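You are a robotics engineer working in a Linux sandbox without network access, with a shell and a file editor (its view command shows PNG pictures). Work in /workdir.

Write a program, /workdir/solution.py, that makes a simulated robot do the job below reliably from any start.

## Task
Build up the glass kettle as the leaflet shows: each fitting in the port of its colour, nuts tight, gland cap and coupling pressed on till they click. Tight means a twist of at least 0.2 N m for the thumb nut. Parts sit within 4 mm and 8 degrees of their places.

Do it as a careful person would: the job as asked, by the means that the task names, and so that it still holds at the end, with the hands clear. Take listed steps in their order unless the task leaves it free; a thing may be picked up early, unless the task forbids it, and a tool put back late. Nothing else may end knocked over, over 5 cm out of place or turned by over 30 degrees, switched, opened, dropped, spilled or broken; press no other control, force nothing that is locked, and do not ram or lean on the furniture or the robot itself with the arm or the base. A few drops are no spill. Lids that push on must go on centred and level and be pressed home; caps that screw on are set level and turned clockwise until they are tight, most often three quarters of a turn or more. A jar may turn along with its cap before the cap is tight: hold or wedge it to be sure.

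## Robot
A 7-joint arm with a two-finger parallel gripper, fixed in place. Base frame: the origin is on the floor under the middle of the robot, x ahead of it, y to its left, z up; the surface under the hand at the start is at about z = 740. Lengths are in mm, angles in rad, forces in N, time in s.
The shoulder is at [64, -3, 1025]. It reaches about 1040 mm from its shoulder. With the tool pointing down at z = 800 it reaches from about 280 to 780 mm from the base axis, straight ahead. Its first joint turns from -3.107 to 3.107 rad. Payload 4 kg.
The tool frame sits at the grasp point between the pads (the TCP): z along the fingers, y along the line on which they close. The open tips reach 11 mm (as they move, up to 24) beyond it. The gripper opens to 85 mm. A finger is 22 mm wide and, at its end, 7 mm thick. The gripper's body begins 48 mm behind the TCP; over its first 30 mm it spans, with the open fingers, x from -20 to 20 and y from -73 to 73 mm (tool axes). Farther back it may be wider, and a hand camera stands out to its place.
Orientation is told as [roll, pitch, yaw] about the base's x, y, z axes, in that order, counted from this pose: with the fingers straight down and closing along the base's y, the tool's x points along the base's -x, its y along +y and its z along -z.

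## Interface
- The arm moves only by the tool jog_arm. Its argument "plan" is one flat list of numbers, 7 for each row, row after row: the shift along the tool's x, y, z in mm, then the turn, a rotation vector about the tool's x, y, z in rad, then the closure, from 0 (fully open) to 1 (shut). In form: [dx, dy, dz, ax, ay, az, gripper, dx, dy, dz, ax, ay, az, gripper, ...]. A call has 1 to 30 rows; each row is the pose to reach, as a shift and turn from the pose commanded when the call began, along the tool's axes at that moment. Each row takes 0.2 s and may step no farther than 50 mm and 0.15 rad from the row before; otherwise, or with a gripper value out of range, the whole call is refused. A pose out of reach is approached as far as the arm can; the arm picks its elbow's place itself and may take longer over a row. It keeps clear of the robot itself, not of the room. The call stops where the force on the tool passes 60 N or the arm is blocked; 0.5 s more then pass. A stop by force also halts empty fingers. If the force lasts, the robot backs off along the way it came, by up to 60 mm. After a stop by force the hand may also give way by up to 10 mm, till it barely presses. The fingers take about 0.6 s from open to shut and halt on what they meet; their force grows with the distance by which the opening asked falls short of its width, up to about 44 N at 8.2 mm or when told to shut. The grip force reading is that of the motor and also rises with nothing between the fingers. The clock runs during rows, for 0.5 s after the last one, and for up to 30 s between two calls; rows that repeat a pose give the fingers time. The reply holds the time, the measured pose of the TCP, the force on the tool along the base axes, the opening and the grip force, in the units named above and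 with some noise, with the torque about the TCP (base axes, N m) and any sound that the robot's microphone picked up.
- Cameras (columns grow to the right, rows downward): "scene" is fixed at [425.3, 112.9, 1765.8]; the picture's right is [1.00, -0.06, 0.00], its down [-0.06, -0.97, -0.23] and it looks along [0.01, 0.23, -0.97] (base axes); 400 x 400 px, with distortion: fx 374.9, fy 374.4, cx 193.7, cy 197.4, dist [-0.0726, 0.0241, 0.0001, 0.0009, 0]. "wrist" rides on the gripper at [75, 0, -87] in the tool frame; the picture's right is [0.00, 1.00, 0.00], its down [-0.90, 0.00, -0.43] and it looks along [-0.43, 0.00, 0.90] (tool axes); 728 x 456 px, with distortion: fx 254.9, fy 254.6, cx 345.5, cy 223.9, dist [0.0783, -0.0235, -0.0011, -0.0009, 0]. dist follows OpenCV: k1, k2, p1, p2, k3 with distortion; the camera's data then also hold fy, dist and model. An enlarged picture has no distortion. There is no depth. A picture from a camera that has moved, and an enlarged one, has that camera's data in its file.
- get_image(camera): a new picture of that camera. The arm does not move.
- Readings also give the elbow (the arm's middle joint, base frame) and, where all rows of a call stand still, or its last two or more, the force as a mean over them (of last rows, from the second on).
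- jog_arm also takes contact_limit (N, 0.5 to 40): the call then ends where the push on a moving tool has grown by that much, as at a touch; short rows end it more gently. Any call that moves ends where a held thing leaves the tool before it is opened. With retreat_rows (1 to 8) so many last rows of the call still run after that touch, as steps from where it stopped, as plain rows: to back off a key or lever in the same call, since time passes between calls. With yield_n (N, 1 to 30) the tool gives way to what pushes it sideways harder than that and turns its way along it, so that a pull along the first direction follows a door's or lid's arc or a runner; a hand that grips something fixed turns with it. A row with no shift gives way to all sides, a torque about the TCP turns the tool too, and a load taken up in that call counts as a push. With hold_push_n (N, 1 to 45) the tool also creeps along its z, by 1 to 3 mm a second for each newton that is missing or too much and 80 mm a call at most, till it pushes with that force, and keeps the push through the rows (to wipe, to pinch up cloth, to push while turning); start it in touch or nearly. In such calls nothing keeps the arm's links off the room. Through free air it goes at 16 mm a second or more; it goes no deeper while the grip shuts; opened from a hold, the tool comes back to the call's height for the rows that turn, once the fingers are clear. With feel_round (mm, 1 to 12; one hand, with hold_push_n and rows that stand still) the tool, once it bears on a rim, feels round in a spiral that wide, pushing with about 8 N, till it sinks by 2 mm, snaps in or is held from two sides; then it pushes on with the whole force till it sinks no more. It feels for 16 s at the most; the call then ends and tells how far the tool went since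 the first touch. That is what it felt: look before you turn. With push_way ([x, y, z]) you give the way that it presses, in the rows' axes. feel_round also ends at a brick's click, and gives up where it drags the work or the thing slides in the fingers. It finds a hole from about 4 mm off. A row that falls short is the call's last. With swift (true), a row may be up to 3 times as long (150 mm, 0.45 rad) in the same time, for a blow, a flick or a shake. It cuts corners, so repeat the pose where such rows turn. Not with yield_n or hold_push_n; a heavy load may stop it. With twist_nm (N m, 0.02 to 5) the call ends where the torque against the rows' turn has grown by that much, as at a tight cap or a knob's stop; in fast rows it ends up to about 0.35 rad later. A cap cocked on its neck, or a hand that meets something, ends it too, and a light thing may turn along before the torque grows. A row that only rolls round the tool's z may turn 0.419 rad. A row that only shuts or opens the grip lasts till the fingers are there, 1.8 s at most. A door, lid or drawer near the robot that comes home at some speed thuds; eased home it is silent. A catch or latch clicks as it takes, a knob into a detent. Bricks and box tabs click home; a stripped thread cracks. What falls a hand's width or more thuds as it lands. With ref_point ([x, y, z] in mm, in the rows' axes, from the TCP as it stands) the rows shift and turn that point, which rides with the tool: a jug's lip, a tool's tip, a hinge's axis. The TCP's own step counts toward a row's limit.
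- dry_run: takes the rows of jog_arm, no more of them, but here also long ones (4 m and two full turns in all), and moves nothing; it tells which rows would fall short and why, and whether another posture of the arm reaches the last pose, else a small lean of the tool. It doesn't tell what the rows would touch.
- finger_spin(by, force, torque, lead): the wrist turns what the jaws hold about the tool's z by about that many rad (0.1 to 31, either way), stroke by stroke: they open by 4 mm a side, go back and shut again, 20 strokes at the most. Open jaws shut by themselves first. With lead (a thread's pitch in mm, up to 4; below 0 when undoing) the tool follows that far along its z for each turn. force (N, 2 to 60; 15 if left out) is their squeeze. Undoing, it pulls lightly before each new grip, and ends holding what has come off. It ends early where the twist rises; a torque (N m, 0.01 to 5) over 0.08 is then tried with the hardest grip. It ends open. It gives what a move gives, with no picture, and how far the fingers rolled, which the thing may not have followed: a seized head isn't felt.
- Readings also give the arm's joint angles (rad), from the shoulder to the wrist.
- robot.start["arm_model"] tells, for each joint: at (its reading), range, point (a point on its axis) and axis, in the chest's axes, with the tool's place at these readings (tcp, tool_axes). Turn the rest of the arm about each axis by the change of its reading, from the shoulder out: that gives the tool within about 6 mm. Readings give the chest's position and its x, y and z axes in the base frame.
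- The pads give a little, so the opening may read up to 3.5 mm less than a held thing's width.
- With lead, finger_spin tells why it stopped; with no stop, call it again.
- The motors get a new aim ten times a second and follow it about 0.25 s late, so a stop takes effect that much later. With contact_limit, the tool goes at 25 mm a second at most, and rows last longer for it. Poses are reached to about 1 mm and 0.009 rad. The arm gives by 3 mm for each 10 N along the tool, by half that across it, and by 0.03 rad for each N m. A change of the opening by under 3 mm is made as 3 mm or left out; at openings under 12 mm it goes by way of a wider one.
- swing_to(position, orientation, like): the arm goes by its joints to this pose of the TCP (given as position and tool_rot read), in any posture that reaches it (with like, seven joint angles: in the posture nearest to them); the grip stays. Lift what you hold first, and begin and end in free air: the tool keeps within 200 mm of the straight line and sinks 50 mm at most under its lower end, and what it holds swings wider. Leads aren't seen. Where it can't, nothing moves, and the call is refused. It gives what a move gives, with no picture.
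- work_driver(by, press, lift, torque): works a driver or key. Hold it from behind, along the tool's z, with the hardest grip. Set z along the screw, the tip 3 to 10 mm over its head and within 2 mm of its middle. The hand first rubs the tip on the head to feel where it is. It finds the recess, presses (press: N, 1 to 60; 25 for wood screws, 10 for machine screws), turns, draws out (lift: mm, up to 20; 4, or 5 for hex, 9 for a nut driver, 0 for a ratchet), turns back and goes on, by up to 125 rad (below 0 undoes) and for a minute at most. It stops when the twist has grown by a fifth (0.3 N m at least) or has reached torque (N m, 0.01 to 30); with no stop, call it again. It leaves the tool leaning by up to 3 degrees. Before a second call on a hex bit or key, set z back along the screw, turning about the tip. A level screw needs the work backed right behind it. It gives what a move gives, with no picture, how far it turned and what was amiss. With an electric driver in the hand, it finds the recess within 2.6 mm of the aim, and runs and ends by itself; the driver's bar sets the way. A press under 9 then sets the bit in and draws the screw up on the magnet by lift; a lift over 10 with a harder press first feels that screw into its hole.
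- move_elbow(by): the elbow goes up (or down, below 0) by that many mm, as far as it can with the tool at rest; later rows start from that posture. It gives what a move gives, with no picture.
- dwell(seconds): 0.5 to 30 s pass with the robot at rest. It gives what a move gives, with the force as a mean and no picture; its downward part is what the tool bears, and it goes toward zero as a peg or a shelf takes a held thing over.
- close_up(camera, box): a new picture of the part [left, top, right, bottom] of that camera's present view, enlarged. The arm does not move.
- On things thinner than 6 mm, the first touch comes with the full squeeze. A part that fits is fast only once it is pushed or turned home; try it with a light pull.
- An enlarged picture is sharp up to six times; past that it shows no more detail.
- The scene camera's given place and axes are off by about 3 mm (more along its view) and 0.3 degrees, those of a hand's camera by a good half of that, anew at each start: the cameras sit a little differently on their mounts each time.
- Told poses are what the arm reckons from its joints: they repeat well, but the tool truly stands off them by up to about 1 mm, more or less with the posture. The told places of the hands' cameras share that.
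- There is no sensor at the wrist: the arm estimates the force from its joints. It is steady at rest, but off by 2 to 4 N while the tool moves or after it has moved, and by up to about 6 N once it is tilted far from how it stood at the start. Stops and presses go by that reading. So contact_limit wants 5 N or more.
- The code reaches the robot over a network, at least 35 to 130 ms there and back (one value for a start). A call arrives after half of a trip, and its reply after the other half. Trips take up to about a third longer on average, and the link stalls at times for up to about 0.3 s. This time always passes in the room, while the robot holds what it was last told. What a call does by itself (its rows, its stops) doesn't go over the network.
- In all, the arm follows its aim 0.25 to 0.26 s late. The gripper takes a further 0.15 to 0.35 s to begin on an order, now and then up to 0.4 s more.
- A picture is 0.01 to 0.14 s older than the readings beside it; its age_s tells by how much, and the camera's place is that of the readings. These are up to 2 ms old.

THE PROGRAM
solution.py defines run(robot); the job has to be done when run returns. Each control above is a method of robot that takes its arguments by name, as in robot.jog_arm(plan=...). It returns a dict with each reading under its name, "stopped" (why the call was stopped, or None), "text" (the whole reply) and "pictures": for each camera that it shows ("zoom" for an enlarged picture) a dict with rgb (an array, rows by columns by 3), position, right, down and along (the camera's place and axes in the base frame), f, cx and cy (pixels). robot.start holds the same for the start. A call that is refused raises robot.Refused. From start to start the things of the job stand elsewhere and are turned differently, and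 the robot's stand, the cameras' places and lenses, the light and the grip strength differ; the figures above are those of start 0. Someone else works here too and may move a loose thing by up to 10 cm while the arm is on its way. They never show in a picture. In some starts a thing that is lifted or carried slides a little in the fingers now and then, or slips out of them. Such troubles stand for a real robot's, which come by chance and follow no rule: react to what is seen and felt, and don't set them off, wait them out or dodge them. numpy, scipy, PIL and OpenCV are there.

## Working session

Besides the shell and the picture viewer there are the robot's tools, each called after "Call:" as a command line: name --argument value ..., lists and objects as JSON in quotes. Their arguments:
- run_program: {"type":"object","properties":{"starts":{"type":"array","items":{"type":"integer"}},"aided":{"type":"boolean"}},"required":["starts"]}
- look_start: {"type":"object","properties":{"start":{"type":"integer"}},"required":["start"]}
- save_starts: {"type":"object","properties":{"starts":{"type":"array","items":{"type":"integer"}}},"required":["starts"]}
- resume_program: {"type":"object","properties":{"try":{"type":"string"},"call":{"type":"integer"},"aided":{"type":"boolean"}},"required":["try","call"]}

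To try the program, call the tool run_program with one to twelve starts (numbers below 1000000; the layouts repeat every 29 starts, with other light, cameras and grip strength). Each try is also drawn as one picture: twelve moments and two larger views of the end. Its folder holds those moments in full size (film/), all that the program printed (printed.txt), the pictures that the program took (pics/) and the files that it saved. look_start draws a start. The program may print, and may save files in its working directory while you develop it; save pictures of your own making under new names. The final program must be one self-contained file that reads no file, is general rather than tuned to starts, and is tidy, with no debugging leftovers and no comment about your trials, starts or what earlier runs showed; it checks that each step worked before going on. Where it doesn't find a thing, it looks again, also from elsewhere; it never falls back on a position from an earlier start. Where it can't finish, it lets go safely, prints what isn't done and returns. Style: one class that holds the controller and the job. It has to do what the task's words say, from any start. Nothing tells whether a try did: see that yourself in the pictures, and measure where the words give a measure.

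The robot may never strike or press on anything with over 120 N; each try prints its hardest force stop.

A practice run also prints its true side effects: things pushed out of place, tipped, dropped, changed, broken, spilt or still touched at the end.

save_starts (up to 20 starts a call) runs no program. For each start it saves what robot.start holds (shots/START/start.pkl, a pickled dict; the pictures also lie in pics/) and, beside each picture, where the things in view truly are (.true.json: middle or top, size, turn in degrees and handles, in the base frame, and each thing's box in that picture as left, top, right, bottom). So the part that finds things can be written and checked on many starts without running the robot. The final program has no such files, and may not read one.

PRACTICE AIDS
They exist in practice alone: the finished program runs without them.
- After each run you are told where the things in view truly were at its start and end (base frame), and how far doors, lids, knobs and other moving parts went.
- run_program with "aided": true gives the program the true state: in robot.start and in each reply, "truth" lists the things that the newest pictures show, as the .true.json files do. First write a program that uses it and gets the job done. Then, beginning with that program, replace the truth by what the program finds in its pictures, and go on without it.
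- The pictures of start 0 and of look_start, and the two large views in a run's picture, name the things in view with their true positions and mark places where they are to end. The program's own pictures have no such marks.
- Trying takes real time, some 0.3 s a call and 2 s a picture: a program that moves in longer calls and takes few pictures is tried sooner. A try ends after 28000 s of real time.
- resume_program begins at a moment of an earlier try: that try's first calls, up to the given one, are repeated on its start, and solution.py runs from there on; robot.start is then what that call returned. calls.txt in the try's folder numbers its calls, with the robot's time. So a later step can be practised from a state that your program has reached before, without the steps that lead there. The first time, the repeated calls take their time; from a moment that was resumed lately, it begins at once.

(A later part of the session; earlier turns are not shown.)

Call:
run_program --starts '[58,59,60,61,62,63,64,65,66,67]'

```text
start 58: the program crashed; ended at 83 s after 105 calls; force stops 0; side effects: none; picture: runs/025_start58/film.png
truly, at the start (base frame, mm): paddle stirrer middle [551.0, 563.0, 755.0], turned 75.0 degrees; seal ring middle [414.0, 166.0, 746.0], turned -135.0 degrees; head plate middle [232.0, 379.0, 762.0], turned 129.0 degrees; stirrer gland middle [234.0, 561.0, 817.0], turned -45.0 degrees; thermometer pocket middle [321.0, 484.0, 749.0], turned 158.0 degrees; stem thermometer middle [352.0, 291.0, 750.0], turned -25.0 degrees; dropping funnel middle [671.0, 237.0, 757.0], turned -165.0 degrees; funnel stopper middle [496.0, 98.0, 779.0], turned -45.0 degrees; coil condenser middle [595.0, 101.0, 803.0], turned -172.0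 degrees; vacuum nozzle middle [581.0, 183.0, 788.0], turned -45.0 degrees; gland cap middle [376.0, 631.0, 747.0], turned -59.0 degrees; stirrer coupling middle [561.0, 363.0, 751.0], turned -20.0 degrees; thumb nut middle [538.0, 275.0, 748.0], turned 6.0 degrees; thumb nut middle [621.0, 389.0, 748.0], turned -8.0 degrees; thumb nut middle [404.0, 545.0, 748.0], turned 23.0 degrees; glass kettle middle [444.0, 409.0, 810.0], turned -45.0 degrees
truly, at the end (base frame, mm): paddle stirrer middle [551.0, 563.0, 755.0], turned 75.0 degrees; seal ring middle [414.0, 166.0, 746.0], turned -135.0 degrees; head plate middle [232.0, 379.0, 762.0], turned 129.0 degrees; stirrer gland middle [234.0, 561.0, 817.0], turned -45.0 degrees; thermometer pocket middle [321.0, 484.0, 749.0], turned 158.0 degrees; stem thermometer middle [352.0, 291.0, 750.0], turned -25.0 degrees; dropping funnel middle [671.0, 237.0, 757.0], turned -165.0 degrees; funnel stopper middle [496.0, 98.0, 779.0], turned -45.0 degrees; coil condenser middle [595.0, 101.0, 803.0], turned -172.0 degrees; vacuum nozzle middle [581.0, 183.0, 788.0], turned -45.0 degrees; gland cap middle [376.0, 631.0, 747.0], turned -59.0 degrees; stirrer coupling middle [561.0, 363.0, 751.0], turned -20.0 degrees; thumb nut middle [538.0, 275.0, 748.0], turned 6.0 degrees; thumb nut middle [621.0, 389.0, 748.0], turned -8.0 degrees; thumb nut middle [404.0, 545.0, 748.0], turned 23.0 degrees; green plug middle [689.0, 113.0, 747.0], turned -32.0 degrees
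Traceback (most recent call last):
  File "solution.py", line 1873, in run
    k.find_kettle(); k.survey()
                     ~~~~~~~~^^
  File "solution.py", line 1831, in g
    t = time.process_time(); held = self.held and dict(self.held); r = f(self, *a, **kw); after(self, r, held, time.process_time() - t, *a, **kw); return r
                                                                       ~^^^^^^^^^^^^^^^^
  File "solution.py", line 1256, in survey
    self.identify(close, grid_round(placed(kettle, [0, -10, 0]), kettle[1], 420, 300, 2.5))
    ~~~~~~~~~~~~~^^^^^^^^^^^^^^^^^^^^^^^^^^^^^^^^^^^^^^^^^^^^^^^^^^^^^^^^^^^^^^^^^^^^^^^^^^
  File "solution.py", line 1870, in stop
    pickle.dump((k.fitted["kettle"], k.mount, [v["n"] for v in views], k.base), open("tour.pkl", "wb")); save(k, "tour"); raise StopIteration
                                                                                                         ~~~~^^^^^^^^^^^
  File "solution.py", line 1813, in save
    d["scenery"] = np.float32(d["scenery"]); pickle.dump((k.robot.n, d), open("state_%03d_%s.pkl" % (k.robot.n, tag.replace(" ", "")), "wb"))
                                             ~~~~~~~~~~~^^^^^^^^^^^^^^^^^^^^^^^^^^^^^^^^^^^^^^^^^^^^^^^^^^^^^^^^^^^^^^^^^^^^^^^^^^^^^^^^^^^^^
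AttributeError: Can't get local object 'run.<locals>.stop'

start 59: the program crashed; ended at 85 s after 101 calls; force stops 0; side effects: none; picture: runs/025_start59/film.png
truly, at the start (base frame, mm): paddle stirrer middle [655.0, 7.0, 755.0], turned -118.0 degrees; seal ring middle [495.0, -265.0, 746.0], turned -90.0 degrees; head plate middle [502.0, 5.0, 762.0], turned 90.0 degrees; stirrer gland middle [612.0, 131.0, 817.0], turned -90.0 degrees; thermometer pocket middle [412.0, 102.0, 749.0], turned 16.0 degrees; stem thermometer middle [550.0, 131.0, 789.0], turned -90.0 degrees; dropping funnel middle [506.0, -427.0, 757.0], turned 90.0 degrees; funnel stopper middle [470.0, -381.0, 779.0], turned -90.0 degrees; coil condenser middle [683.0, -330.0, 803.0], turned 53.0 degrees; vacuum nozzle middle [590.0, -381.0, 788.0], turned -90.0 degrees; gland cap middle [735.0, 130.0, 747.0], turned -17.0 degrees; stirrer coupling middle [408.0, -146.0, 751.0], turned -176.0 degrees; thumb nut middle [512.0, -115.0, 748.0], turned 5.0 degrees; thumb nut middle [798.0, -283.0, 748.0], turned -95.0 degrees; thumb nut middle [693.0, 66.0, 748.0], turned -54.0 degrees; yellow plug middle [437.0, -507.0, 747.0], turned -92.0 degrees
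truly, at the end (base frame, mm): paddle stirrer middle [655.0, 7.0, 755.0], turned -118.0 degrees; seal ring middle [495.0, -265.0, 746.0], turned -90.0 degrees; head plate middle [502.0, 5.0, 762.0], turned 90.0 degrees; stirrer gland middle [612.0, 131.0, 817.0], turned -90.0 degrees; thermometer pocket middle [412.0, 102.0, 749.0], turned 16.0 degrees; stem thermometer middle [550.0, 131.0, 789.0], turned -90.0 degrees; dropping funnel middle [506.0, -427.0, 757.0], turned 90.0 degrees; funnel stopper middle [470.0, -381.0, 779.0], turned -90.0 degrees; coil condenser middle [683.0, -330.0, 803.0], turned 53.0 degrees; vacuum nozzle middle [590.0, -381.0, 788.0], turned -90.0 degrees; gland cap middle [735.0, 130.0, 747.0], turned -17.0 degrees; stirrer coupling middle [408.0, -146.0, 751.0], turned -176.0 degrees; thumb nut middle [512.0, -115.0, 748.0], turned 5.0 degrees; thumb nut middle [798.0, -283.0, 748.0], turned -95.0 degrees; thumb nut middle [693.0, 66.0, 748.0], turned -54.0 degrees; green plug middle [617.0, -507.0, 747.0], turned -77.0 degrees
Traceback (most recent call last):
  File "solution.py", line 1873, in run
    k.find_kettle(); k.survey()
                     ~~~~~~~~^^
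  File "solution.py", line 1831, in g
    t = time.process_time(); held = self.held and dict(self.held); r = f(self, *a, **kw); after(self, r, held, time.process_time() - t, *a, **kw); return r
                                                                       ~^^^^^^^^^^^^^^^^
  File "solution.py", line 1256, in survey
    self.identify(close, grid_round(placed(kettle, [0, -10, 0]), kettle[1], 420, 300, 2.5))
    ~~~~~~~~~~~~~^^^^^^^^^^^^^^^^^^^^^^^^^^^^^^^^^^^^^^^^^^^^^^^^^^^^^^^^^^^^^^^^^^^^^^^^^^
  File "solution.py", line 1870, in stop
    pickle.dump((k.fitted["kettle"], k.mount, [v["n"] for v in views], k.base), open("tour.pkl", "wb")); save(k, "tour"); raise StopIteration
                                                                                                         ~~~~^^^^^^^^^^^
  File "solution.py", line 1813, in save
    d["scenery"] = np.float32(d["scenery"]); pickle.dump((k.robot.n, d), open("state_%03d_%s.pkl" % (k.robot.n, tag.replace(" ", "")), "wb"))
                                             ~~~~~~~~~~~^^^^^^^^^^^^^^^^^^^^^^^^^^^^^^^^^^^^^^^^^^^^^^^^^^^^^^^^^^^^^^^^^^^^^^^^^^^^^^^^^^^^^
AttributeError: Can't get local object 'run.<locals>.stop'

start 60: the program crashed; ended at 96 s after 109 calls; force stops 0; side effects: none; picture: runs/025_start60/film.png
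truly, at the start (base frame, mm): paddle stirrer middle [670.0, 13.0, 762.0], turned -153.0 degrees; seal ring middle [320.0, -231.0, 746.0], turned -91.0 degrees; head plate middle [338.0, 59.0, 762.0], turned 94.0 degrees; stirrer gland middle [462.0, 181.0, 817.0], turned -90.0 degrees; thermometer pocket middle [369.0, -85.0, 749.0], turned -110.0 degrees; stem thermometer middle [461.0, 281.0, 785.0], turned -102.0 degrees; dropping funnel middle [532.0, -231.0, 756.0], turned 150.0 degrees; funnel stopper middle [320.0, -331.0, 779.0], turned -90.0 degrees; coil condenser middle [647.0, -184.0, 803.0], turned -106.0 degrees; vacuum nozzle middle [440.0, -331.0, 788.0], turned -90.0 degrees; gland cap middle [570.0, 175.0, 747.0], turned -100.0 degrees; stirrer coupling middle [458.0, -215.0, 751.0], turned -20.0 degrees; thumb nut middle [475.0, 62.0, 748.0], turned -121.0 degrees; thumb nut middle [634.0, -213.0, 748.0], turned -104.0 degrees; thumb nut middle [680.0, -10.0, 748.0], turned -138.0 degrees; yellow plug middle [287.0, -457.0, 747.0], turned -92.0 degrees
truly, at the end (base frame, mm): paddle stirrer middle [670.0, 13.0, 762.0], turned -153.0 degrees; seal ring middle [320.0, -231.0, 746.0], turned -91.0 degrees; head plate middle [338.0, 59.0, 762.0], turned 94.0 degrees; stirrer gland middle [462.0, 181.0, 817.0], turned -90.0 degrees; thermometer pocket middle [369.0, -85.0, 749.0], turned -110.0 degrees; stem thermometer middle [461.0, 281.0, 785.0], turned -102.0 degrees; dropping funnel middle [532.0, -231.0, 756.0], turned 150.0 degrees; funnel stopper middle [320.0, -331.0, 779.0], turned -90.0 degrees; coil condenser middle [647.0, -184.0, 803.0], turned -106.0 degrees; vacuum nozzle middle [440.0, -331.0, 788.0], turned -90.0 degrees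; gland cap middle [570.0, 175.0, 747.0], turned -100.0 degrees; stirrer coupling middle [458.0, -215.0, 751.0], turned -20.0 degrees; thumb nut middle [475.0, 62.0, 748.0], turned -121.0 degrees; thumb nut middle [634.0, -213.0, 748.0], turned -104.0 degrees; thumb nut middle [680.0, -10.0, 748.0], turned -138.0 degrees; green plug middle [467.0, -457.0, 747.0], turned -77.0 degrees
Traceback (most recent call last):
  File "solution.py", line 1873, in run
    k.find_kettle(); k.survey()
                     ~~~~~~~~^^
  File "solution.py", line 1831, in g
    t = time.process_time(); held = self.held and dict(self.held); r = f(self, *a, **kw); after(self, r, held, time.process_time() - t, *a, **kw); return r
                                                                       ~^^^^^^^^^^^^^^^^
  File "solution.py", line 1256, in survey
    self.identify(close, grid_round(placed(kettle, [0, -10, 0]), kettle[1], 420, 300, 2.5))
    ~~~~~~~~~~~~~^^^^^^^^^^^^^^^^^^^^^^^^^^^^^^^^^^^^^^^^^^^^^^^^^^^^^^^^^^^^^^^^^^^^^^^^^^
  File "solution.py", line 1870, in stop
    pickle.dump((k.fitted["kettle"], k.mount, [v["n"] for v in views], k.base), open("tour.pkl", "wb")); save(k, "tour"); raise StopIteration
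                                                                                                         ~~~~^^^^^^^^^^^
  File "solution.py", line 1813, in save
    d["scenery"] = np.float32(d["scenery"]); pickle.dump((k.robot.n, d), open("state_%03d_%s.pkl" % (k.robot.n, tag.replace(" ", "")), "wb"))
                                             ~~~~~~~~~~~^^^^^^^^^^^^^^^^^^^^^^^^^^^^^^^^^^^^^^^^^^^^^^^^^^^^^^^^^^^^^^^^^^^^^^^^^^^^^^^^^^^^^
AttributeError: Can't get local object 'run.<locals>.stop'

start 61: the program crashed; ended at 80 s after 101 calls; force stops 0; side effects: none; picture: runs/025_start61/film.png
truly, at the start (base frame, mm): paddle stirrer middle [500.0, 443.0, 761.0], turned 2.0 degrees; seal ring middle [523.0, 76.0, 746.0], turned -38.0 degrees; head plate middle [352.0, 255.0, 762.0], turned 139.0 degrees; stirrer gland middle [340.0, 455.0, 817.0], turned -45.0 degrees; thermometer pocket middle [500.0, 172.0, 754.0], turned -157.0 degrees; stem thermometer middle [471.0, 547.0, 750.0], turned 84.0 degrees; dropping funnel middle [741.0, 307.0, 757.0], turned -178.0 degrees; funnel stopper middle [602.0, -8.0, 779.0], turned -45.0 degrees; coil condenser middle [764.0, 17.0, 803.0], turned 53.0 degrees; vacuum nozzle middle [687.0, 77.0, 788.0], turned -45.0 degrees; gland cap middle [670.0, 430.0, 747.0], turned -89.0 degrees; stirrer coupling middle [699.0, 383.0, 751.0], turned 76.0 degrees; thumb nut middle [633.0, 396.0, 748.0], turned 137.0 degrees; thumb nut middle [662.0, 247.0, 748.0], turned 107.0 degrees; thumb nut middle [449.0, 186.0, 748.0], turned -92.0 degrees; glass kettle middle [550.0, 303.0, 810.0], turned -45.0 degrees
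truly, at the end (base frame, mm): paddle stirrer middle [500.0, 443.0, 761.0], turned 2.0 degrees; seal ring middle [523.0, 76.0, 746.0], turned -38.0 degrees; head plate middle [352.0, 255.0, 762.0], turned 139.0 degrees; stirrer gland middle [340.0, 455.0, 817.0], turned -45.0 degrees; thermometer pocket middle [500.0, 172.0, 754.0], turned -157.0 degrees; stem thermometer middle [471.0, 547.0, 750.0], turned 84.0 degrees; dropping funnel middle [741.0, 307.0, 757.0], turned -178.0 degrees; funnel stopper middle [602.0, -8.0, 779.0], turned -45.0 degrees; coil condenser middle [764.0, 17.0, 803.0], turned 53.0 degrees; vacuum nozzle middle [687.0, 77.0, 788.0], turned -45.0 degrees; gland cap middle [670.0, 430.0, 747.0], turned -89.0 degrees; stirrer coupling middle [699.0, 383.0, 751.0], turned 76.0 degrees; thumb nut middle [633.0, 396.0, 748.0], turned 137.0 degrees; thumb nut middle [662.0, 247.0, 748.0], turned 107.0 degrees; thumb nut middle [449.0, 186.0, 748.0], turned -92.0 degrees; glass kettle middle [550.0, 303.0, 810.0], turned -45.0 degrees
Traceback (most recent call last):
  File "solution.py", line 1873, in run
    k.find_kettle(); k.survey()
                     ~~~~~~~~^^
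  File "solution.py", line 1831, in g
    t = time.process_time(); held = self.held and dict(self.held); r = f(self, *a, **kw); after(self, r, held, time.process_time() - t, *a, **kw); return r
                                                                       ~^^^^^^^^^^^^^^^^
  File "solution.py", line 1256, in survey
    self.identify(close, grid_round(placed(kettle, [0, -10, 0]), kettle[1], 420, 300, 2.5))
    ~~~~~~~~~~~~~^^^^^^^^^^^^^^^^^^^^^^^^^^^^^^^^^^^^^^^^^^^^^^^^^^^^^^^^^^^^^^^^^^^^^^^^^^
  File "solution.py", line 1870, in stop
    pickle.dump((k.fitted["kettle"], k.mount, [v["n"] for v in views], k.base), open("tour.pkl", "wb")); save(k, "tour"); raise StopIteration
                                                                                                         ~~~~^^^^^^^^^^^
  File "solution.py", line 1813, in save
    d["scenery"] = np.float32(d["scenery"]); pickle.dump((k.robot.n, d), open("state_%03d_%s.pkl" % (k.robot.n, tag.replace(" ", "")), "wb"))
                                             ~~~~~~~~~~~^^^^^^^^^^^^^^^^^^^^^^^^^^^^^^^^^^^^^^^^^^^^^^^^^^^^^^^^^^^^^^^^^^^^^^^^^^^^^^^^^^^^^
AttributeError: Can't get local object 'run.<locals>.stop'

start 62: the program crashed; ended at 83 s after 103 calls; force stops 0; side effects: none; picture: runs/025_start62/film.png
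truly, at the start (base frame, mm): paddle stirrer middle [647.0, 381.0, 755.0], turned -138.0 degrees; seal ring middle [527.0, 69.0, 746.0], turned -36.0 degrees; head plate middle [328.0, 252.0, 762.0], turned 55.0 degrees; stirrer gland middle [340.0, 455.0, 817.0], turned -45.0 degrees; thermometer pocket middle [421.0, 410.0, 749.0], turned 51.0 degrees; stem thermometer middle [494.0, 493.0, 750.0], turned -12.0 degrees; dropping funnel middle [798.0, 215.0, 757.0], turned 9.0 degrees; funnel stopper middle [602.0, -8.0, 779.0], turned -45.0 degrees; coil condenser middle [671.0, 289.0, 756.0], turned 30.0 degrees; vacuum nozzle middle [687.0, 77.0, 788.0], turned -45.0 degrees; gland cap middle [704.0, 281.0, 747.0], turned 137.0 degrees; stirrer coupling middle [395.0, 153.0, 751.0], turned -96.0 degrees; thumb nut middle [461.0, 217.0, 748.0], turned 124.0 degrees; thumb nut middle [647.0, 168.0, 748.0], turned -51.0 degrees; thumb nut middle [758.0, 70.0, 748.0], turned -120.0 degrees; glass kettle middle [550.0, 303.0, 810.0], turned -45.0 degrees
truly, at the end (base frame, mm): paddle stirrer middle [647.0, 381.0, 755.0], turned -138.0 degrees; seal ring middle [527.0, 69.0, 746.0], turned -36.0 degrees; head plate middle [328.0, 252.0, 762.0], turned 55.0 degrees; stirrer gland middle [340.0, 455.0, 817.0], turned -45.0 degrees; thermometer pocket middle [421.0, 410.0, 749.0], turned 51.0 degrees; stem thermometer middle [494.0, 493.0, 750.0], turned -12.0 degrees; dropping funnel middle [798.0, 215.0, 757.0], turned 9.0 degrees; funnel stopper middle [602.0, -8.0, 779.0], turned -45.0 degrees; coil condenser middle [669.0, 288.0, 756.0], turned 31.0 degrees; vacuum nozzle middle [687.0, 77.0, 788.0], turned -45.0 degrees; gland cap middle [704.0, 282.0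, 747.0], turned 137.0 degrees; stirrer coupling middle [395.0, 153.0, 751.0], turned -96.0 degrees; thumb nut middle [461.0, 217.0, 748.0], turned 124.0 degrees; thumb nut middle [647.0, 168.0, 748.0], turned -51.0 degrees; thumb nut middle [758.0, 70.0, 748.0], turned -120.0 degrees; glass kettle middle [550.0, 303.0, 810.0], turned -45.0 degrees
Traceback (most recent call last):
  File "solution.py", line 1873, in run
    k.find_kettle(); k.survey()
                     ~~~~~~~~^^
  File "solution.py", line 1831, in g
    t = time.process_time(); held = self.held and dict(self.held); r = f(self, *a, **kw); after(self, r, held, time.process_time() - t, *a, **kw); return r
                                                                       ~^^^^^^^^^^^^^^^^
  File "solution.py", line 1256, in survey
    self.identify(close, grid_round(placed(kettle, [0, -10, 0]), kettle[1], 420, 300, 2.5))
    ~~~~~~~~~~~~~^^^^^^^^^^^^^^^^^^^^^^^^^^^^^^^^^^^^^^^^^^^^^^^^^^^^^^^^^^^^^^^^^^^^^^^^^^
  File "solution.py", line 1870, in stop
    pickle.dump((k.fitted["kettle"], k.mount, [v["n"] for v in views], k.base), open("tour.pkl", "wb")); save(k, "tour"); raise StopIteration
                                                                                                         ~~~~^^^^^^^^^^^
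  File "solution.py", line 1813, in save
    d["scenery"] = np.float32(d["scenery"]); pickle.dump((k.robot.n, d), open("state_%03d_%s.pkl" % (k.robot.n, tag.replace(" ", "")), "wb"))
                                             ~~~~~~~~~~~^^^^^^^^^^^^^^^^^^^^^^^^^^^^^^^^^^^^^^^^^^^^^^^^^^^^^^^^^^^^^^^^^^^^^^^^^^^^^^^^^^^^^
AttributeError: Can't get local object 'run.<locals>.stop'

start 63: the program crashed; ended at 87 s after 105 calls; force stops 0; side effects: none; picture: runs/025_start63/film.png
truly, at the start (base frame, mm): paddle stirrer middle [516.0, 472.0, 755.0], turned -136.0 degrees; seal ring middle [499.0, 226.0, 746.0], turned 123.0 degrees; head plate middle [210.0, 359.0, 762.0], turned 135.0 degrees; stirrer gland middle [199.0, 525.0, 817.0], turned -45.0 degrees; thermometer pocket middle [378.0, 569.0, 749.0], turned 56.0 degrees; stem thermometer middle [346.0, 684.0, 750.0], turned -40.0 degrees; dropping funnel middle [314.0, 232.0, 757.0], turned -29.0 degrees; funnel stopper middle [460.0, 63.0, 779.0], turned -45.0 degrees; coil condenser middle [345.0, 90.0, 803.0], turned 139.0 degrees; vacuum nozzle middle [545.0, 148.0, 788.0], turned -45.0 degrees; gland cap middle [282.0, 522.0, 747.0], turned -83.0 degrees; stirrer coupling middle [407.0, 153.0, 751.0], turned 74.0 degrees; thumb nut middle [243.0, 478.0, 748.0], turned 138.0 degrees; thumb nut middle [622.0, 265.0, 748.0], turned -175.0 degrees; thumb nut middle [606.0, 323.0, 748.0], turned -72.0 degrees; glass kettle middle [409.0, 373.0, 810.0], turned -45.0 degrees
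truly, at the end (base frame, mm): paddle stirrer middle [516.0, 472.0, 755.0], turned -136.0 degrees; seal ring middle [499.0, 226.0, 746.0], turned 123.0 degrees; head plate middle [210.0, 359.0, 762.0], turned 135.0 degrees; stirrer gland middle [199.0, 525.0, 817.0], turned -45.0 degrees; thermometer pocket middle [378.0, 569.0, 749.0], turned 56.0 degrees; stem thermometer middle [346.0, 684.0, 750.0], turned -40.0 degrees; dropping funnel middle [314.0, 232.0, 757.0], turned -29.0 degrees; funnel stopper middle [460.0, 63.0, 779.0], turned -45.0 degrees; coil condenser middle [345.0, 90.0, 803.0], turned 139.0 degrees; vacuum nozzle middle [545.0, 148.0, 788.0], turned -45.0 degrees; gland cap middle [282.0, 522.0, 747.0], turned -83.0 degrees; stirrer coupling middle [407.0, 153.0, 751.0], turned 74.0 degrees; thumb nut middle [243.0, 478.0, 748.0], turned 138.0 degrees; thumb nut middle [622.0, 265.0, 748.0], turned -175.0 degrees; thumb nut middle [606.0, 323.0, 748.0], turned -72.0 degrees; green plug middle [654.0, 77.0, 747.0], turned -32.0 degrees
Traceback (most recent call last):
  File "solution.py", line 1873, in run
    k.find_kettle(); k.survey()
                     ~~~~~~~~^^
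  File "solution.py", line 1831, in g
    t = time.process_time(); held = self.held and dict(self.held); r = f(self, *a, **kw); after(self, r, held, time.process_time() - t, *a, **kw); return r
                                                                       ~^^^^^^^^^^^^^^^^
  File "solution.py", line 1256, in survey
    self.identify(close, grid_round(placed(kettle, [0, -10, 0]), kettle[1], 420, 300, 2.5))
    ~~~~~~~~~~~~~^^^^^^^^^^^^^^^^^^^^^^^^^^^^^^^^^^^^^^^^^^^^^^^^^^^^^^^^^^^^^^^^^^^^^^^^^^
  File "solution.py", line 1870, in stop
    pickle.dump((k.fitted["kettle"], k.mount, [v["n"] for v in views], k.base), open("tour.pkl", "wb")); save(k, "tour"); raise StopIteration
                                                                                                         ~~~~^^^^^^^^^^^
  File "solution.py", line 1813, in save
    d["scenery"] = np.float32(d["scenery"]); pickle.dump((k.robot.n, d), open("state_%03d_%s.pkl" % (k.robot.n, tag.replace(" ", "")), "wb"))
                                             ~~~~~~~~~~~^^^^^^^^^^^^^^^^^^^^^^^^^^^^^^^^^^^^^^^^^^^^^^^^^^^^^^^^^^^^^^^^^^^^^^^^^^^^^^^^^^^^^
AttributeError: Can't get local object 'run.<locals>.stop'

start 64: the program crashed; ended at 93 s after 103 calls; force stops 0; side effects: none; picture: runs/025_start64/film.png
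truly, at the start (base frame, mm): paddle stirrer middle [524.0, 496.0, 755.0], turned -138.0 degrees; seal ring middle [457.0, 104.0, 746.0], turned -98.0 degrees; head plate middle [292.0, 317.0, 762.0], turned 133.0 degrees; stirrer gland middle [305.0, 490.0, 817.0], turned -45.0 degrees; thermometer pocket middle [385.0, 522.0, 749.0], turned -25.0 degrees; stem thermometer middle [426.0, 621.0, 750.0], turned -3.0 degrees; dropping funnel middle [642.0, 237.0, 757.0], turned 130.0 degrees; funnel stopper middle [566.0, 28.0, 779.0], turned -45.0 degrees; coil condenser middle [439.0, 247.0, 754.0], turned -163.0 degrees; vacuum nozzle middle [651.0, 112.0, 788.0], turned -45.0 degrees; gland cap middle [409.0, 256.0, 747.0], turned 10.0 degrees; stirrer coupling middle [393.0, 402.0, 751.0], turned -45.0 degrees; thumb nut middle [782.0, 145.0, 748.0], turned 95.0 degrees; thumb nut middle [746.0, 255.0, 748.0], turned 9.0 degrees; thumb nut middle [717.0, 338.0, 748.0], turned -46.0 degrees; yellow plug middle [633.0, -85.0, 747.0], turned -47.0 degrees
truly, at the end (base frame, mm): paddle stirrer middle [524.0, 496.0, 755.0], turned -138.0 degrees; seal ring middle [457.0, 104.0, 746.0], turned -98.0 degrees; head plate middle [292.0, 317.0, 762.0], turned 133.0 degrees; stirrer gland middle [305.0, 490.0, 817.0], turned -45.0 degrees; thermometer pocket middle [385.0, 522.0, 749.0], turned -25.0 degrees; stem thermometer middle [426.0, 621.0, 750.0], turned -3.0 degrees; dropping funnel middle [642.0, 237.0, 757.0], turned 130.0 degrees; funnel stopper middle [566.0, 28.0, 779.0], turned -45.0 degrees; coil condenser middle [439.0, 247.0, 754.0], turned -163.0 degrees; vacuum nozzle middle [651.0, 112.0, 788.0], turned -45.0 degrees; gland cap middle [409.0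, 256.0, 747.0], turned 10.0 degrees; stirrer coupling middle [393.0, 402.0, 751.0], turned -45.0 degrees; thumb nut middle [782.0, 145.0, 748.0], turned 95.0 degrees; thumb nut middle [746.0, 255.0, 748.0], turned 9.0 degrees; thumb nut middle [717.0, 338.0, 748.0], turned -46.0 degrees; green plug middle [760.0, 42.0, 747.0], turned -32.0 degrees
Traceback (most recent call last):
  File "solution.py", line 1873, in run
    k.find_kettle(); k.survey()
                     ~~~~~~~~^^
  File "solution.py", line 1831, in g
    t = time.process_time(); held = self.held and dict(self.held); r = f(self, *a, **kw); after(self, r, held, time.process_time() - t, *a, **kw); return r
                                                                       ~^^^^^^^^^^^^^^^^
  File "solution.py", line 1256, in survey
    self.identify(close, grid_round(placed(kettle, [0, -10, 0]), kettle[1], 420, 300, 2.5))
    ~~~~~~~~~~~~~^^^^^^^^^^^^^^^^^^^^^^^^^^^^^^^^^^^^^^^^^^^^^^^^^^^^^^^^^^^^^^^^^^^^^^^^^^
  File "solution.py", line 1870, in stop
    pickle.dump((k.fitted["kettle"], k.mount, [v["n"] for v in views], k.base), open("tour.pkl", "wb")); save(k, "tour"); raise StopIteration
                                                                                                         ~~~~^^^^^^^^^^^
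  File "solution.py", line 1813, in save
    d["scenery"] = np.float32(d["scenery"]); pickle.dump((k.robot.n, d), open("state_%03d_%s.pkl" % (k.robot.n, tag.replace(" ", "")), "wb"))
                                             ~~~~~~~~~~~^^^^^^^^^^^^^^^^^^^^^^^^^^^^^^^^^^^^^^^^^^^^^^^^^^^^^^^^^^^^^^^^^^^^^^^^^^^^^^^^^^^^^
AttributeError: Can't get local object 'run.<locals>.stop'

start 65: the program crashed; ended at 96 s after 107 calls; force stops 0; side effects: none; picture: runs/025_start65/film.png
truly, at the start (base frame, mm): paddle stirrer middle [420.0, 423.0, 755.0], turned -111.0 degrees; seal ring middle [490.0, 46.0, 746.0], turned 29.0 degrees; head plate middle [323.0, 189.0, 762.0], turned 141.0 degrees; stirrer gland middle [305.0, 419.0, 817.0], turned -45.0 degrees; thermometer pocket middle [209.0, 223.0, 749.0], turned -125.0 degrees; stem thermometer middle [158.0, 319.0, 750.0], turned -12.0 degrees; dropping funnel middle [718.0, 211.0, 757.0], turned -111.0 degrees; funnel stopper middle [566.0, -43.0, 779.0], turned -45.0 degrees; coil condenser middle [495.0, -34.0, 803.0], turned -111.0 degrees; vacuum nozzle middle [651.0, 42.0, 788.0], turned -45.0 degrees; gland cap middle [349.0, 381.0, 747.0], turned -128.0 degrees; stirrer coupling middle [388.0, 340.0, 751.0], turned 65.0 degrees; thumb nut middle [577.0, 398.0, 748.0], turned -156.0 degrees; thumb nut middle [642.0, -38.0, 748.0], turned -120.0 degrees; thumb nut middle [656.0, 313.0, 748.0], turned -150.0 degrees; yellow plug middle [632.0, -156.0, 747.0], turned -47.0 degrees
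truly, at the end (base frame, mm): paddle stirrer middle [420.0, 423.0, 755.0], turned -111.0 degrees; seal ring middle [490.0, 46.0, 746.0], turned 29.0 degrees; head plate middle [323.0, 189.0, 762.0], turned 141.0 degrees; stirrer gland middle [305.0, 419.0, 817.0], turned -45.0 degrees; thermometer pocket middle [209.0, 223.0, 749.0], turned -125.0 degrees; stem thermometer middle [158.0, 319.0, 750.0], turned -12.0 degrees; dropping funnel middle [718.0, 211.0, 757.0], turned -111.0 degrees; funnel stopper middle [566.0, -43.0, 779.0], turned -45.0 degrees; coil condenser middle [495.0, -34.0, 803.0], turned -111.0 degrees; vacuum nozzle middle [651.0, 42.0, 788.0], turned -45.0 degrees; gland cap middle [349.0, 381.0, 747.0], turned -128.0 degrees; stirrer coupling middle [388.0, 340.0, 751.0], turned 65.0 degrees; thumb nut middle [577.0, 398.0, 748.0], turned -156.0 degrees; thumb nut middle [642.0, -38.0, 748.0], turned -120.0 degrees; thumb nut middle [656.0, 313.0, 748.0], turned -150.0 degrees; green plug middle [760.0, -29.0, 747.0], turned -32.0 degrees
Traceback (most recent call last):
  File "solution.py", line 1873, in run
    k.find_kettle(); k.survey()
                     ~~~~~~~~^^
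  File "solution.py", line 1831, in g
    t = time.process_time(); held = self.held and dict(self.held); r = f(self, *a, **kw); after(self, r, held, time.process_time() - t, *a, **kw); return r
                                                                       ~^^^^^^^^^^^^^^^^
  File "solution.py", line 1256, in survey
    self.identify(close, grid_round(placed(kettle, [0, -10, 0]), kettle[1], 420, 300, 2.5))
    ~~~~~~~~~~~~~^^^^^^^^^^^^^^^^^^^^^^^^^^^^^^^^^^^^^^^^^^^^^^^^^^^^^^^^^^^^^^^^^^^^^^^^^^
  File "solution.py", line 1870, in stop
    pickle.dump((k.fitted["kettle"], k.mount, [v["n"] for v in views], k.base), open("tour.pkl", "wb")); save(k, "tour"); raise StopIteration
                                                                                                         ~~~~^^^^^^^^^^^
  File "solution.py", line 1813, in save
    d["scenery"] = np.float32(d["scenery"]); pickle.dump((k.robot.n, d), open("state_%03d_%s.pkl" % (k.robot.n, tag.replace(" ", "")), "wb"))
                                             ~~~~~~~~~~~^^^^^^^^^^^^^^^^^^^^^^^^^^^^^^^^^^^^^^^^^^^^^^^^^^^^^^^^^^^^^^^^^^^^^^^^^^^^^^^^^^^^^
AttributeError: Can't get local object 'run.<locals>.stop'

start 66: the program crashed; ended at 94 s after 111 calls; force stops 0; side effects: none; picture: runs/025_start66/film.png
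truly, at the start (base frame, mm): paddle stirrer middle [539.0, -339.0, 755.0], turned 47.0 degrees; seal ring middle [63.0, -408.0, 746.0], turned 50.0 degrees; head plate middle [245.0, -232.0, 762.0], turned 48.0 degrees; stirrer gland middle [419.0, -234.0, 817.0], turned -135.0 degrees; thermometer pocket middle [332.0, -146.0, 790.0], turned -135.0 degrees; stem thermometer middle [301.0, -90.0, 750.0], turned -105.0 degrees; dropping funnel middle [105.0, -675.0, 758.0], turned 106.0 degrees; funnel stopper middle [-43.0, -496.0, 779.0], turned -135.0 degrees; coil condenser middle [371.0, -526.0, 803.0], turned 140.0 degrees; vacuum nozzle middle [42.0, -581.0, 788.0], turned -135.0 degrees; gland cap middle [410.0, -470.0, 747.0], turned -153.0 degrees; stirrer coupling middle [134.0, -318.0, 751.0], turned -47.0 degrees; thumb nut middle [367.0, -330.0, 748.0], turned 161.0 degrees; thumb nut middle [312.0, -589.0, 748.0], turned 93.0 degrees; thumb nut middle [39.0, -698.0, 748.0], turned -76.0 degrees; blue plug middle [-116.0, -585.0, 747.0], turned -128.0 degrees
truly, at the end (base frame, mm): paddle stirrer middle [539.0, -339.0, 755.0], turned 47.0 degrees; seal ring middle [63.0, -408.0, 746.0], turned 50.0 degrees; head plate middle [245.0, -232.0, 762.0], turned 48.0 degrees; stirrer gland middle [419.0, -234.0, 817.0], turned -135.0 degrees; thermometer pocket middle [332.0, -146.0, 790.0], turned -135.0 degrees; stem thermometer middle [301.0, -90.0, 750.0], turned -105.0 degrees; dropping funnel middle [105.0, -675.0, 758.0], turned 106.0 degrees; funnel stopper middle [-43.0, -496.0, 779.0], turned -135.0 degrees; coil condenser middle [371.0, -526.0, 803.0], turned 140.0 degrees; vacuum nozzle middle [42.0, -581.0, 788.0], turned -135.0 degrees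; gland cap middle [410.0, -470.0, 747.0], turned -153.0 degrees; stirrer coupling middle [134.0, -318.0, 751.0], turned -47.0 degrees; thumb nut middle [367.0, -330.0, 748.0], turned 161.0 degrees; thumb nut middle [312.0, -589.0, 748.0], turned 93.0 degrees; thumb nut middle [39.0, -698.0, 748.0], turned -76.0 degrees; green plug middle [-29.0, -689.0, 747.0], turned -122.0 degrees
Traceback (most recent call last):
  File "solution.py", line 1873, in run
    k.find_kettle(); k.survey()
                     ~~~~~~~~^^
  File "solution.py", line 1831, in g
    t = time.process_time(); held = self.held and dict(self.held); r = f(self, *a, **kw); after(self, r, held, time.process_time() - t, *a, **kw); return r
                                                                       ~^^^^^^^^^^^^^^^^
  File "solution.py", line 1256, in survey
    self.identify(close, grid_round(placed(kettle, [0, -10, 0]), kettle[1], 420, 300, 2.5))
    ~~~~~~~~~~~~~^^^^^^^^^^^^^^^^^^^^^^^^^^^^^^^^^^^^^^^^^^^^^^^^^^^^^^^^^^^^^^^^^^^^^^^^^^
  File "solution.py", line 1870, in stop
    pickle.dump((k.fitted["kettle"], k.mount, [v["n"] for v in views], k.base), open("tour.pkl", "wb")); save(k, "tour"); raise StopIteration
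                                                                                                         ~~~~^^^^^^^^^^^
  File "solution.py", line 1813, in save
    d["scenery"] = np.float32(d["scenery"]); pickle.dump((k.robot.n, d), open("state_%03d_%s.pkl" % (k.robot.n, tag.replace(" ", "")), "wb"))
                                             ~~~~~~~~~~~^^^^^^^^^^^^^^^^^^^^^^^^^^^^^^^^^^^^^^^^^^^^^^^^^^^^^^^^^^^^^^^^^^^^^^^^^^^^^^^^^^^^^
AttributeError: Can't get local object 'run.<locals>.stop'

start 67: the program crashed; ended at 90 s after 108 calls; force stops 0; side effects: none; picture: runs/025_start67/film.png
truly, at the start (base frame, mm): paddle stirrer middle [426.0, 549.0, 755.0], turned -141.0 degrees; seal ring middle [483.0, 53.0, 746.0], turned -25.0 degrees; head plate middle [280.0, 229.0, 762.0], turned -152.0 degrees; stirrer gland middle [305.0, 419.0, 817.0], turned -45.0 degrees; thermometer pocket middle [344.0, 543.0, 749.0], turned -136.0 degrees; stem thermometer middle [405.0, 412.0, 750.0], turned 15.0 degrees; dropping funnel middle [676.0, 233.0, 757.0], turned 157.0 degrees; funnel stopper middle [566.0, -43.0, 779.0], turned -45.0 degrees; coil condenser middle [449.0, 61.0, 803.0], turned -59.0 degrees; vacuum nozzle middle [651.0, 42.0, 788.0], turned -45.0 degrees; gland cap middle [617.0, 383.0, 747.0], turned -176.0 degrees; stirrer coupling middle [577.0, -107.0, 751.0], turned 146.0 degrees; thumb nut middle [606.0, 97.0, 748.0], turned -25.0 degrees; thumb nut middle [792.0, 57.0, 748.0], turned 6.0 degrees; thumb nut middle [502.0, 438.0, 748.0], turned -120.0 degrees; glass kettle middle [515.0, 267.0, 810.0], turned -45.0 degrees
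truly, at the end (base frame, mm): paddle stirrer middle [426.0, 549.0, 755.0], turned -141.0 degrees; seal ring middle [483.0, 53.0, 746.0], turned -25.0 degrees; head plate middle [280.0, 229.0, 762.0], turned -152.0 degrees; stirrer gland middle [305.0, 419.0, 817.0], turned -45.0 degrees; thermometer pocket middle [344.0, 543.0, 749.0], turned -136.0 degrees; stem thermometer middle [405.0, 412.0, 750.0], turned 15.0 degrees; dropping funnel middle [676.0, 233.0, 757.0], turned 157.0 degrees; funnel stopper middle [566.0, -43.0, 779.0], turned -45.0 degrees; coil condenser middle [449.0, 61.0, 803.0], turned -59.0 degrees; vacuum nozzle middle [651.0, 42.0, 788.0], turned -45.0 degrees; gland cap middle [617.0, 383.0, 747.0], turned -176.0 degrees; stirrer coupling middle [577.0, -107.0, 751.0], turned 146.0 degrees; thumb nut middle [606.0, 97.0, 748.0], turned -25.0 degrees; thumb nut middle [792.0, 57.0, 748.0], turned 6.0 degrees; thumb nut middle [502.0, 438.0, 748.0], turned -120.0 degrees; green plug middle [760.0, -29.0, 747.0], turned -32.0 degrees
Traceback (most recent call last):
  File "solution.py", line 1873, in run
    k.find_kettle(); k.survey()
                     ~~~~~~~~^^
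  File "solution.py", line 1831, in g
    t = time.process_time(); held = self.held and dict(self.held); r = f(self, *a, **kw); after(self, r, held, time.process_time() - t, *a, **kw); return r
                                                                       ~^^^^^^^^^^^^^^^^
  File "solution.py", line 1256, in survey
    self.identify(close, grid_round(placed(kettle, [0, -10, 0]), kettle[1], 420, 300, 2.5))
    ~~~~~~~~~~~~~^^^^^^^^^^^^^^^^^^^^^^^^^^^^^^^^^^^^^^^^^^^^^^^^^^^^^^^^^^^^^^^^^^^^^^^^^^
  File "solution.py", line 1870, in stop
    pickle.dump((k.fitted["kettle"], k.mount, [v["n"] for v in views], k.base), open("tour.pkl", "wb")); save(k, "tour"); raise StopIteration
                                                                                                         ~~~~^^^^^^^^^^^
  File "solution.py", line 1813, in save
    d["scenery"] = np.float32(d["scenery"]); pickle.dump((k.robot.n, d), open("state_%03d_%s.pkl" % (k.robot.n, tag.replace(" ", "")), "wb"))
                                             ~~~~~~~~~~~^^^^^^^^^^^^^^^^^^^^^^^^^^^^^^^^^^^^^^^^^^^^^^^^^^^^^^^^^^^^^^^^^^^^^^^^^^^^^^^^^^^^^
AttributeError: Can't get local object 'run.<locals>.stop'
```

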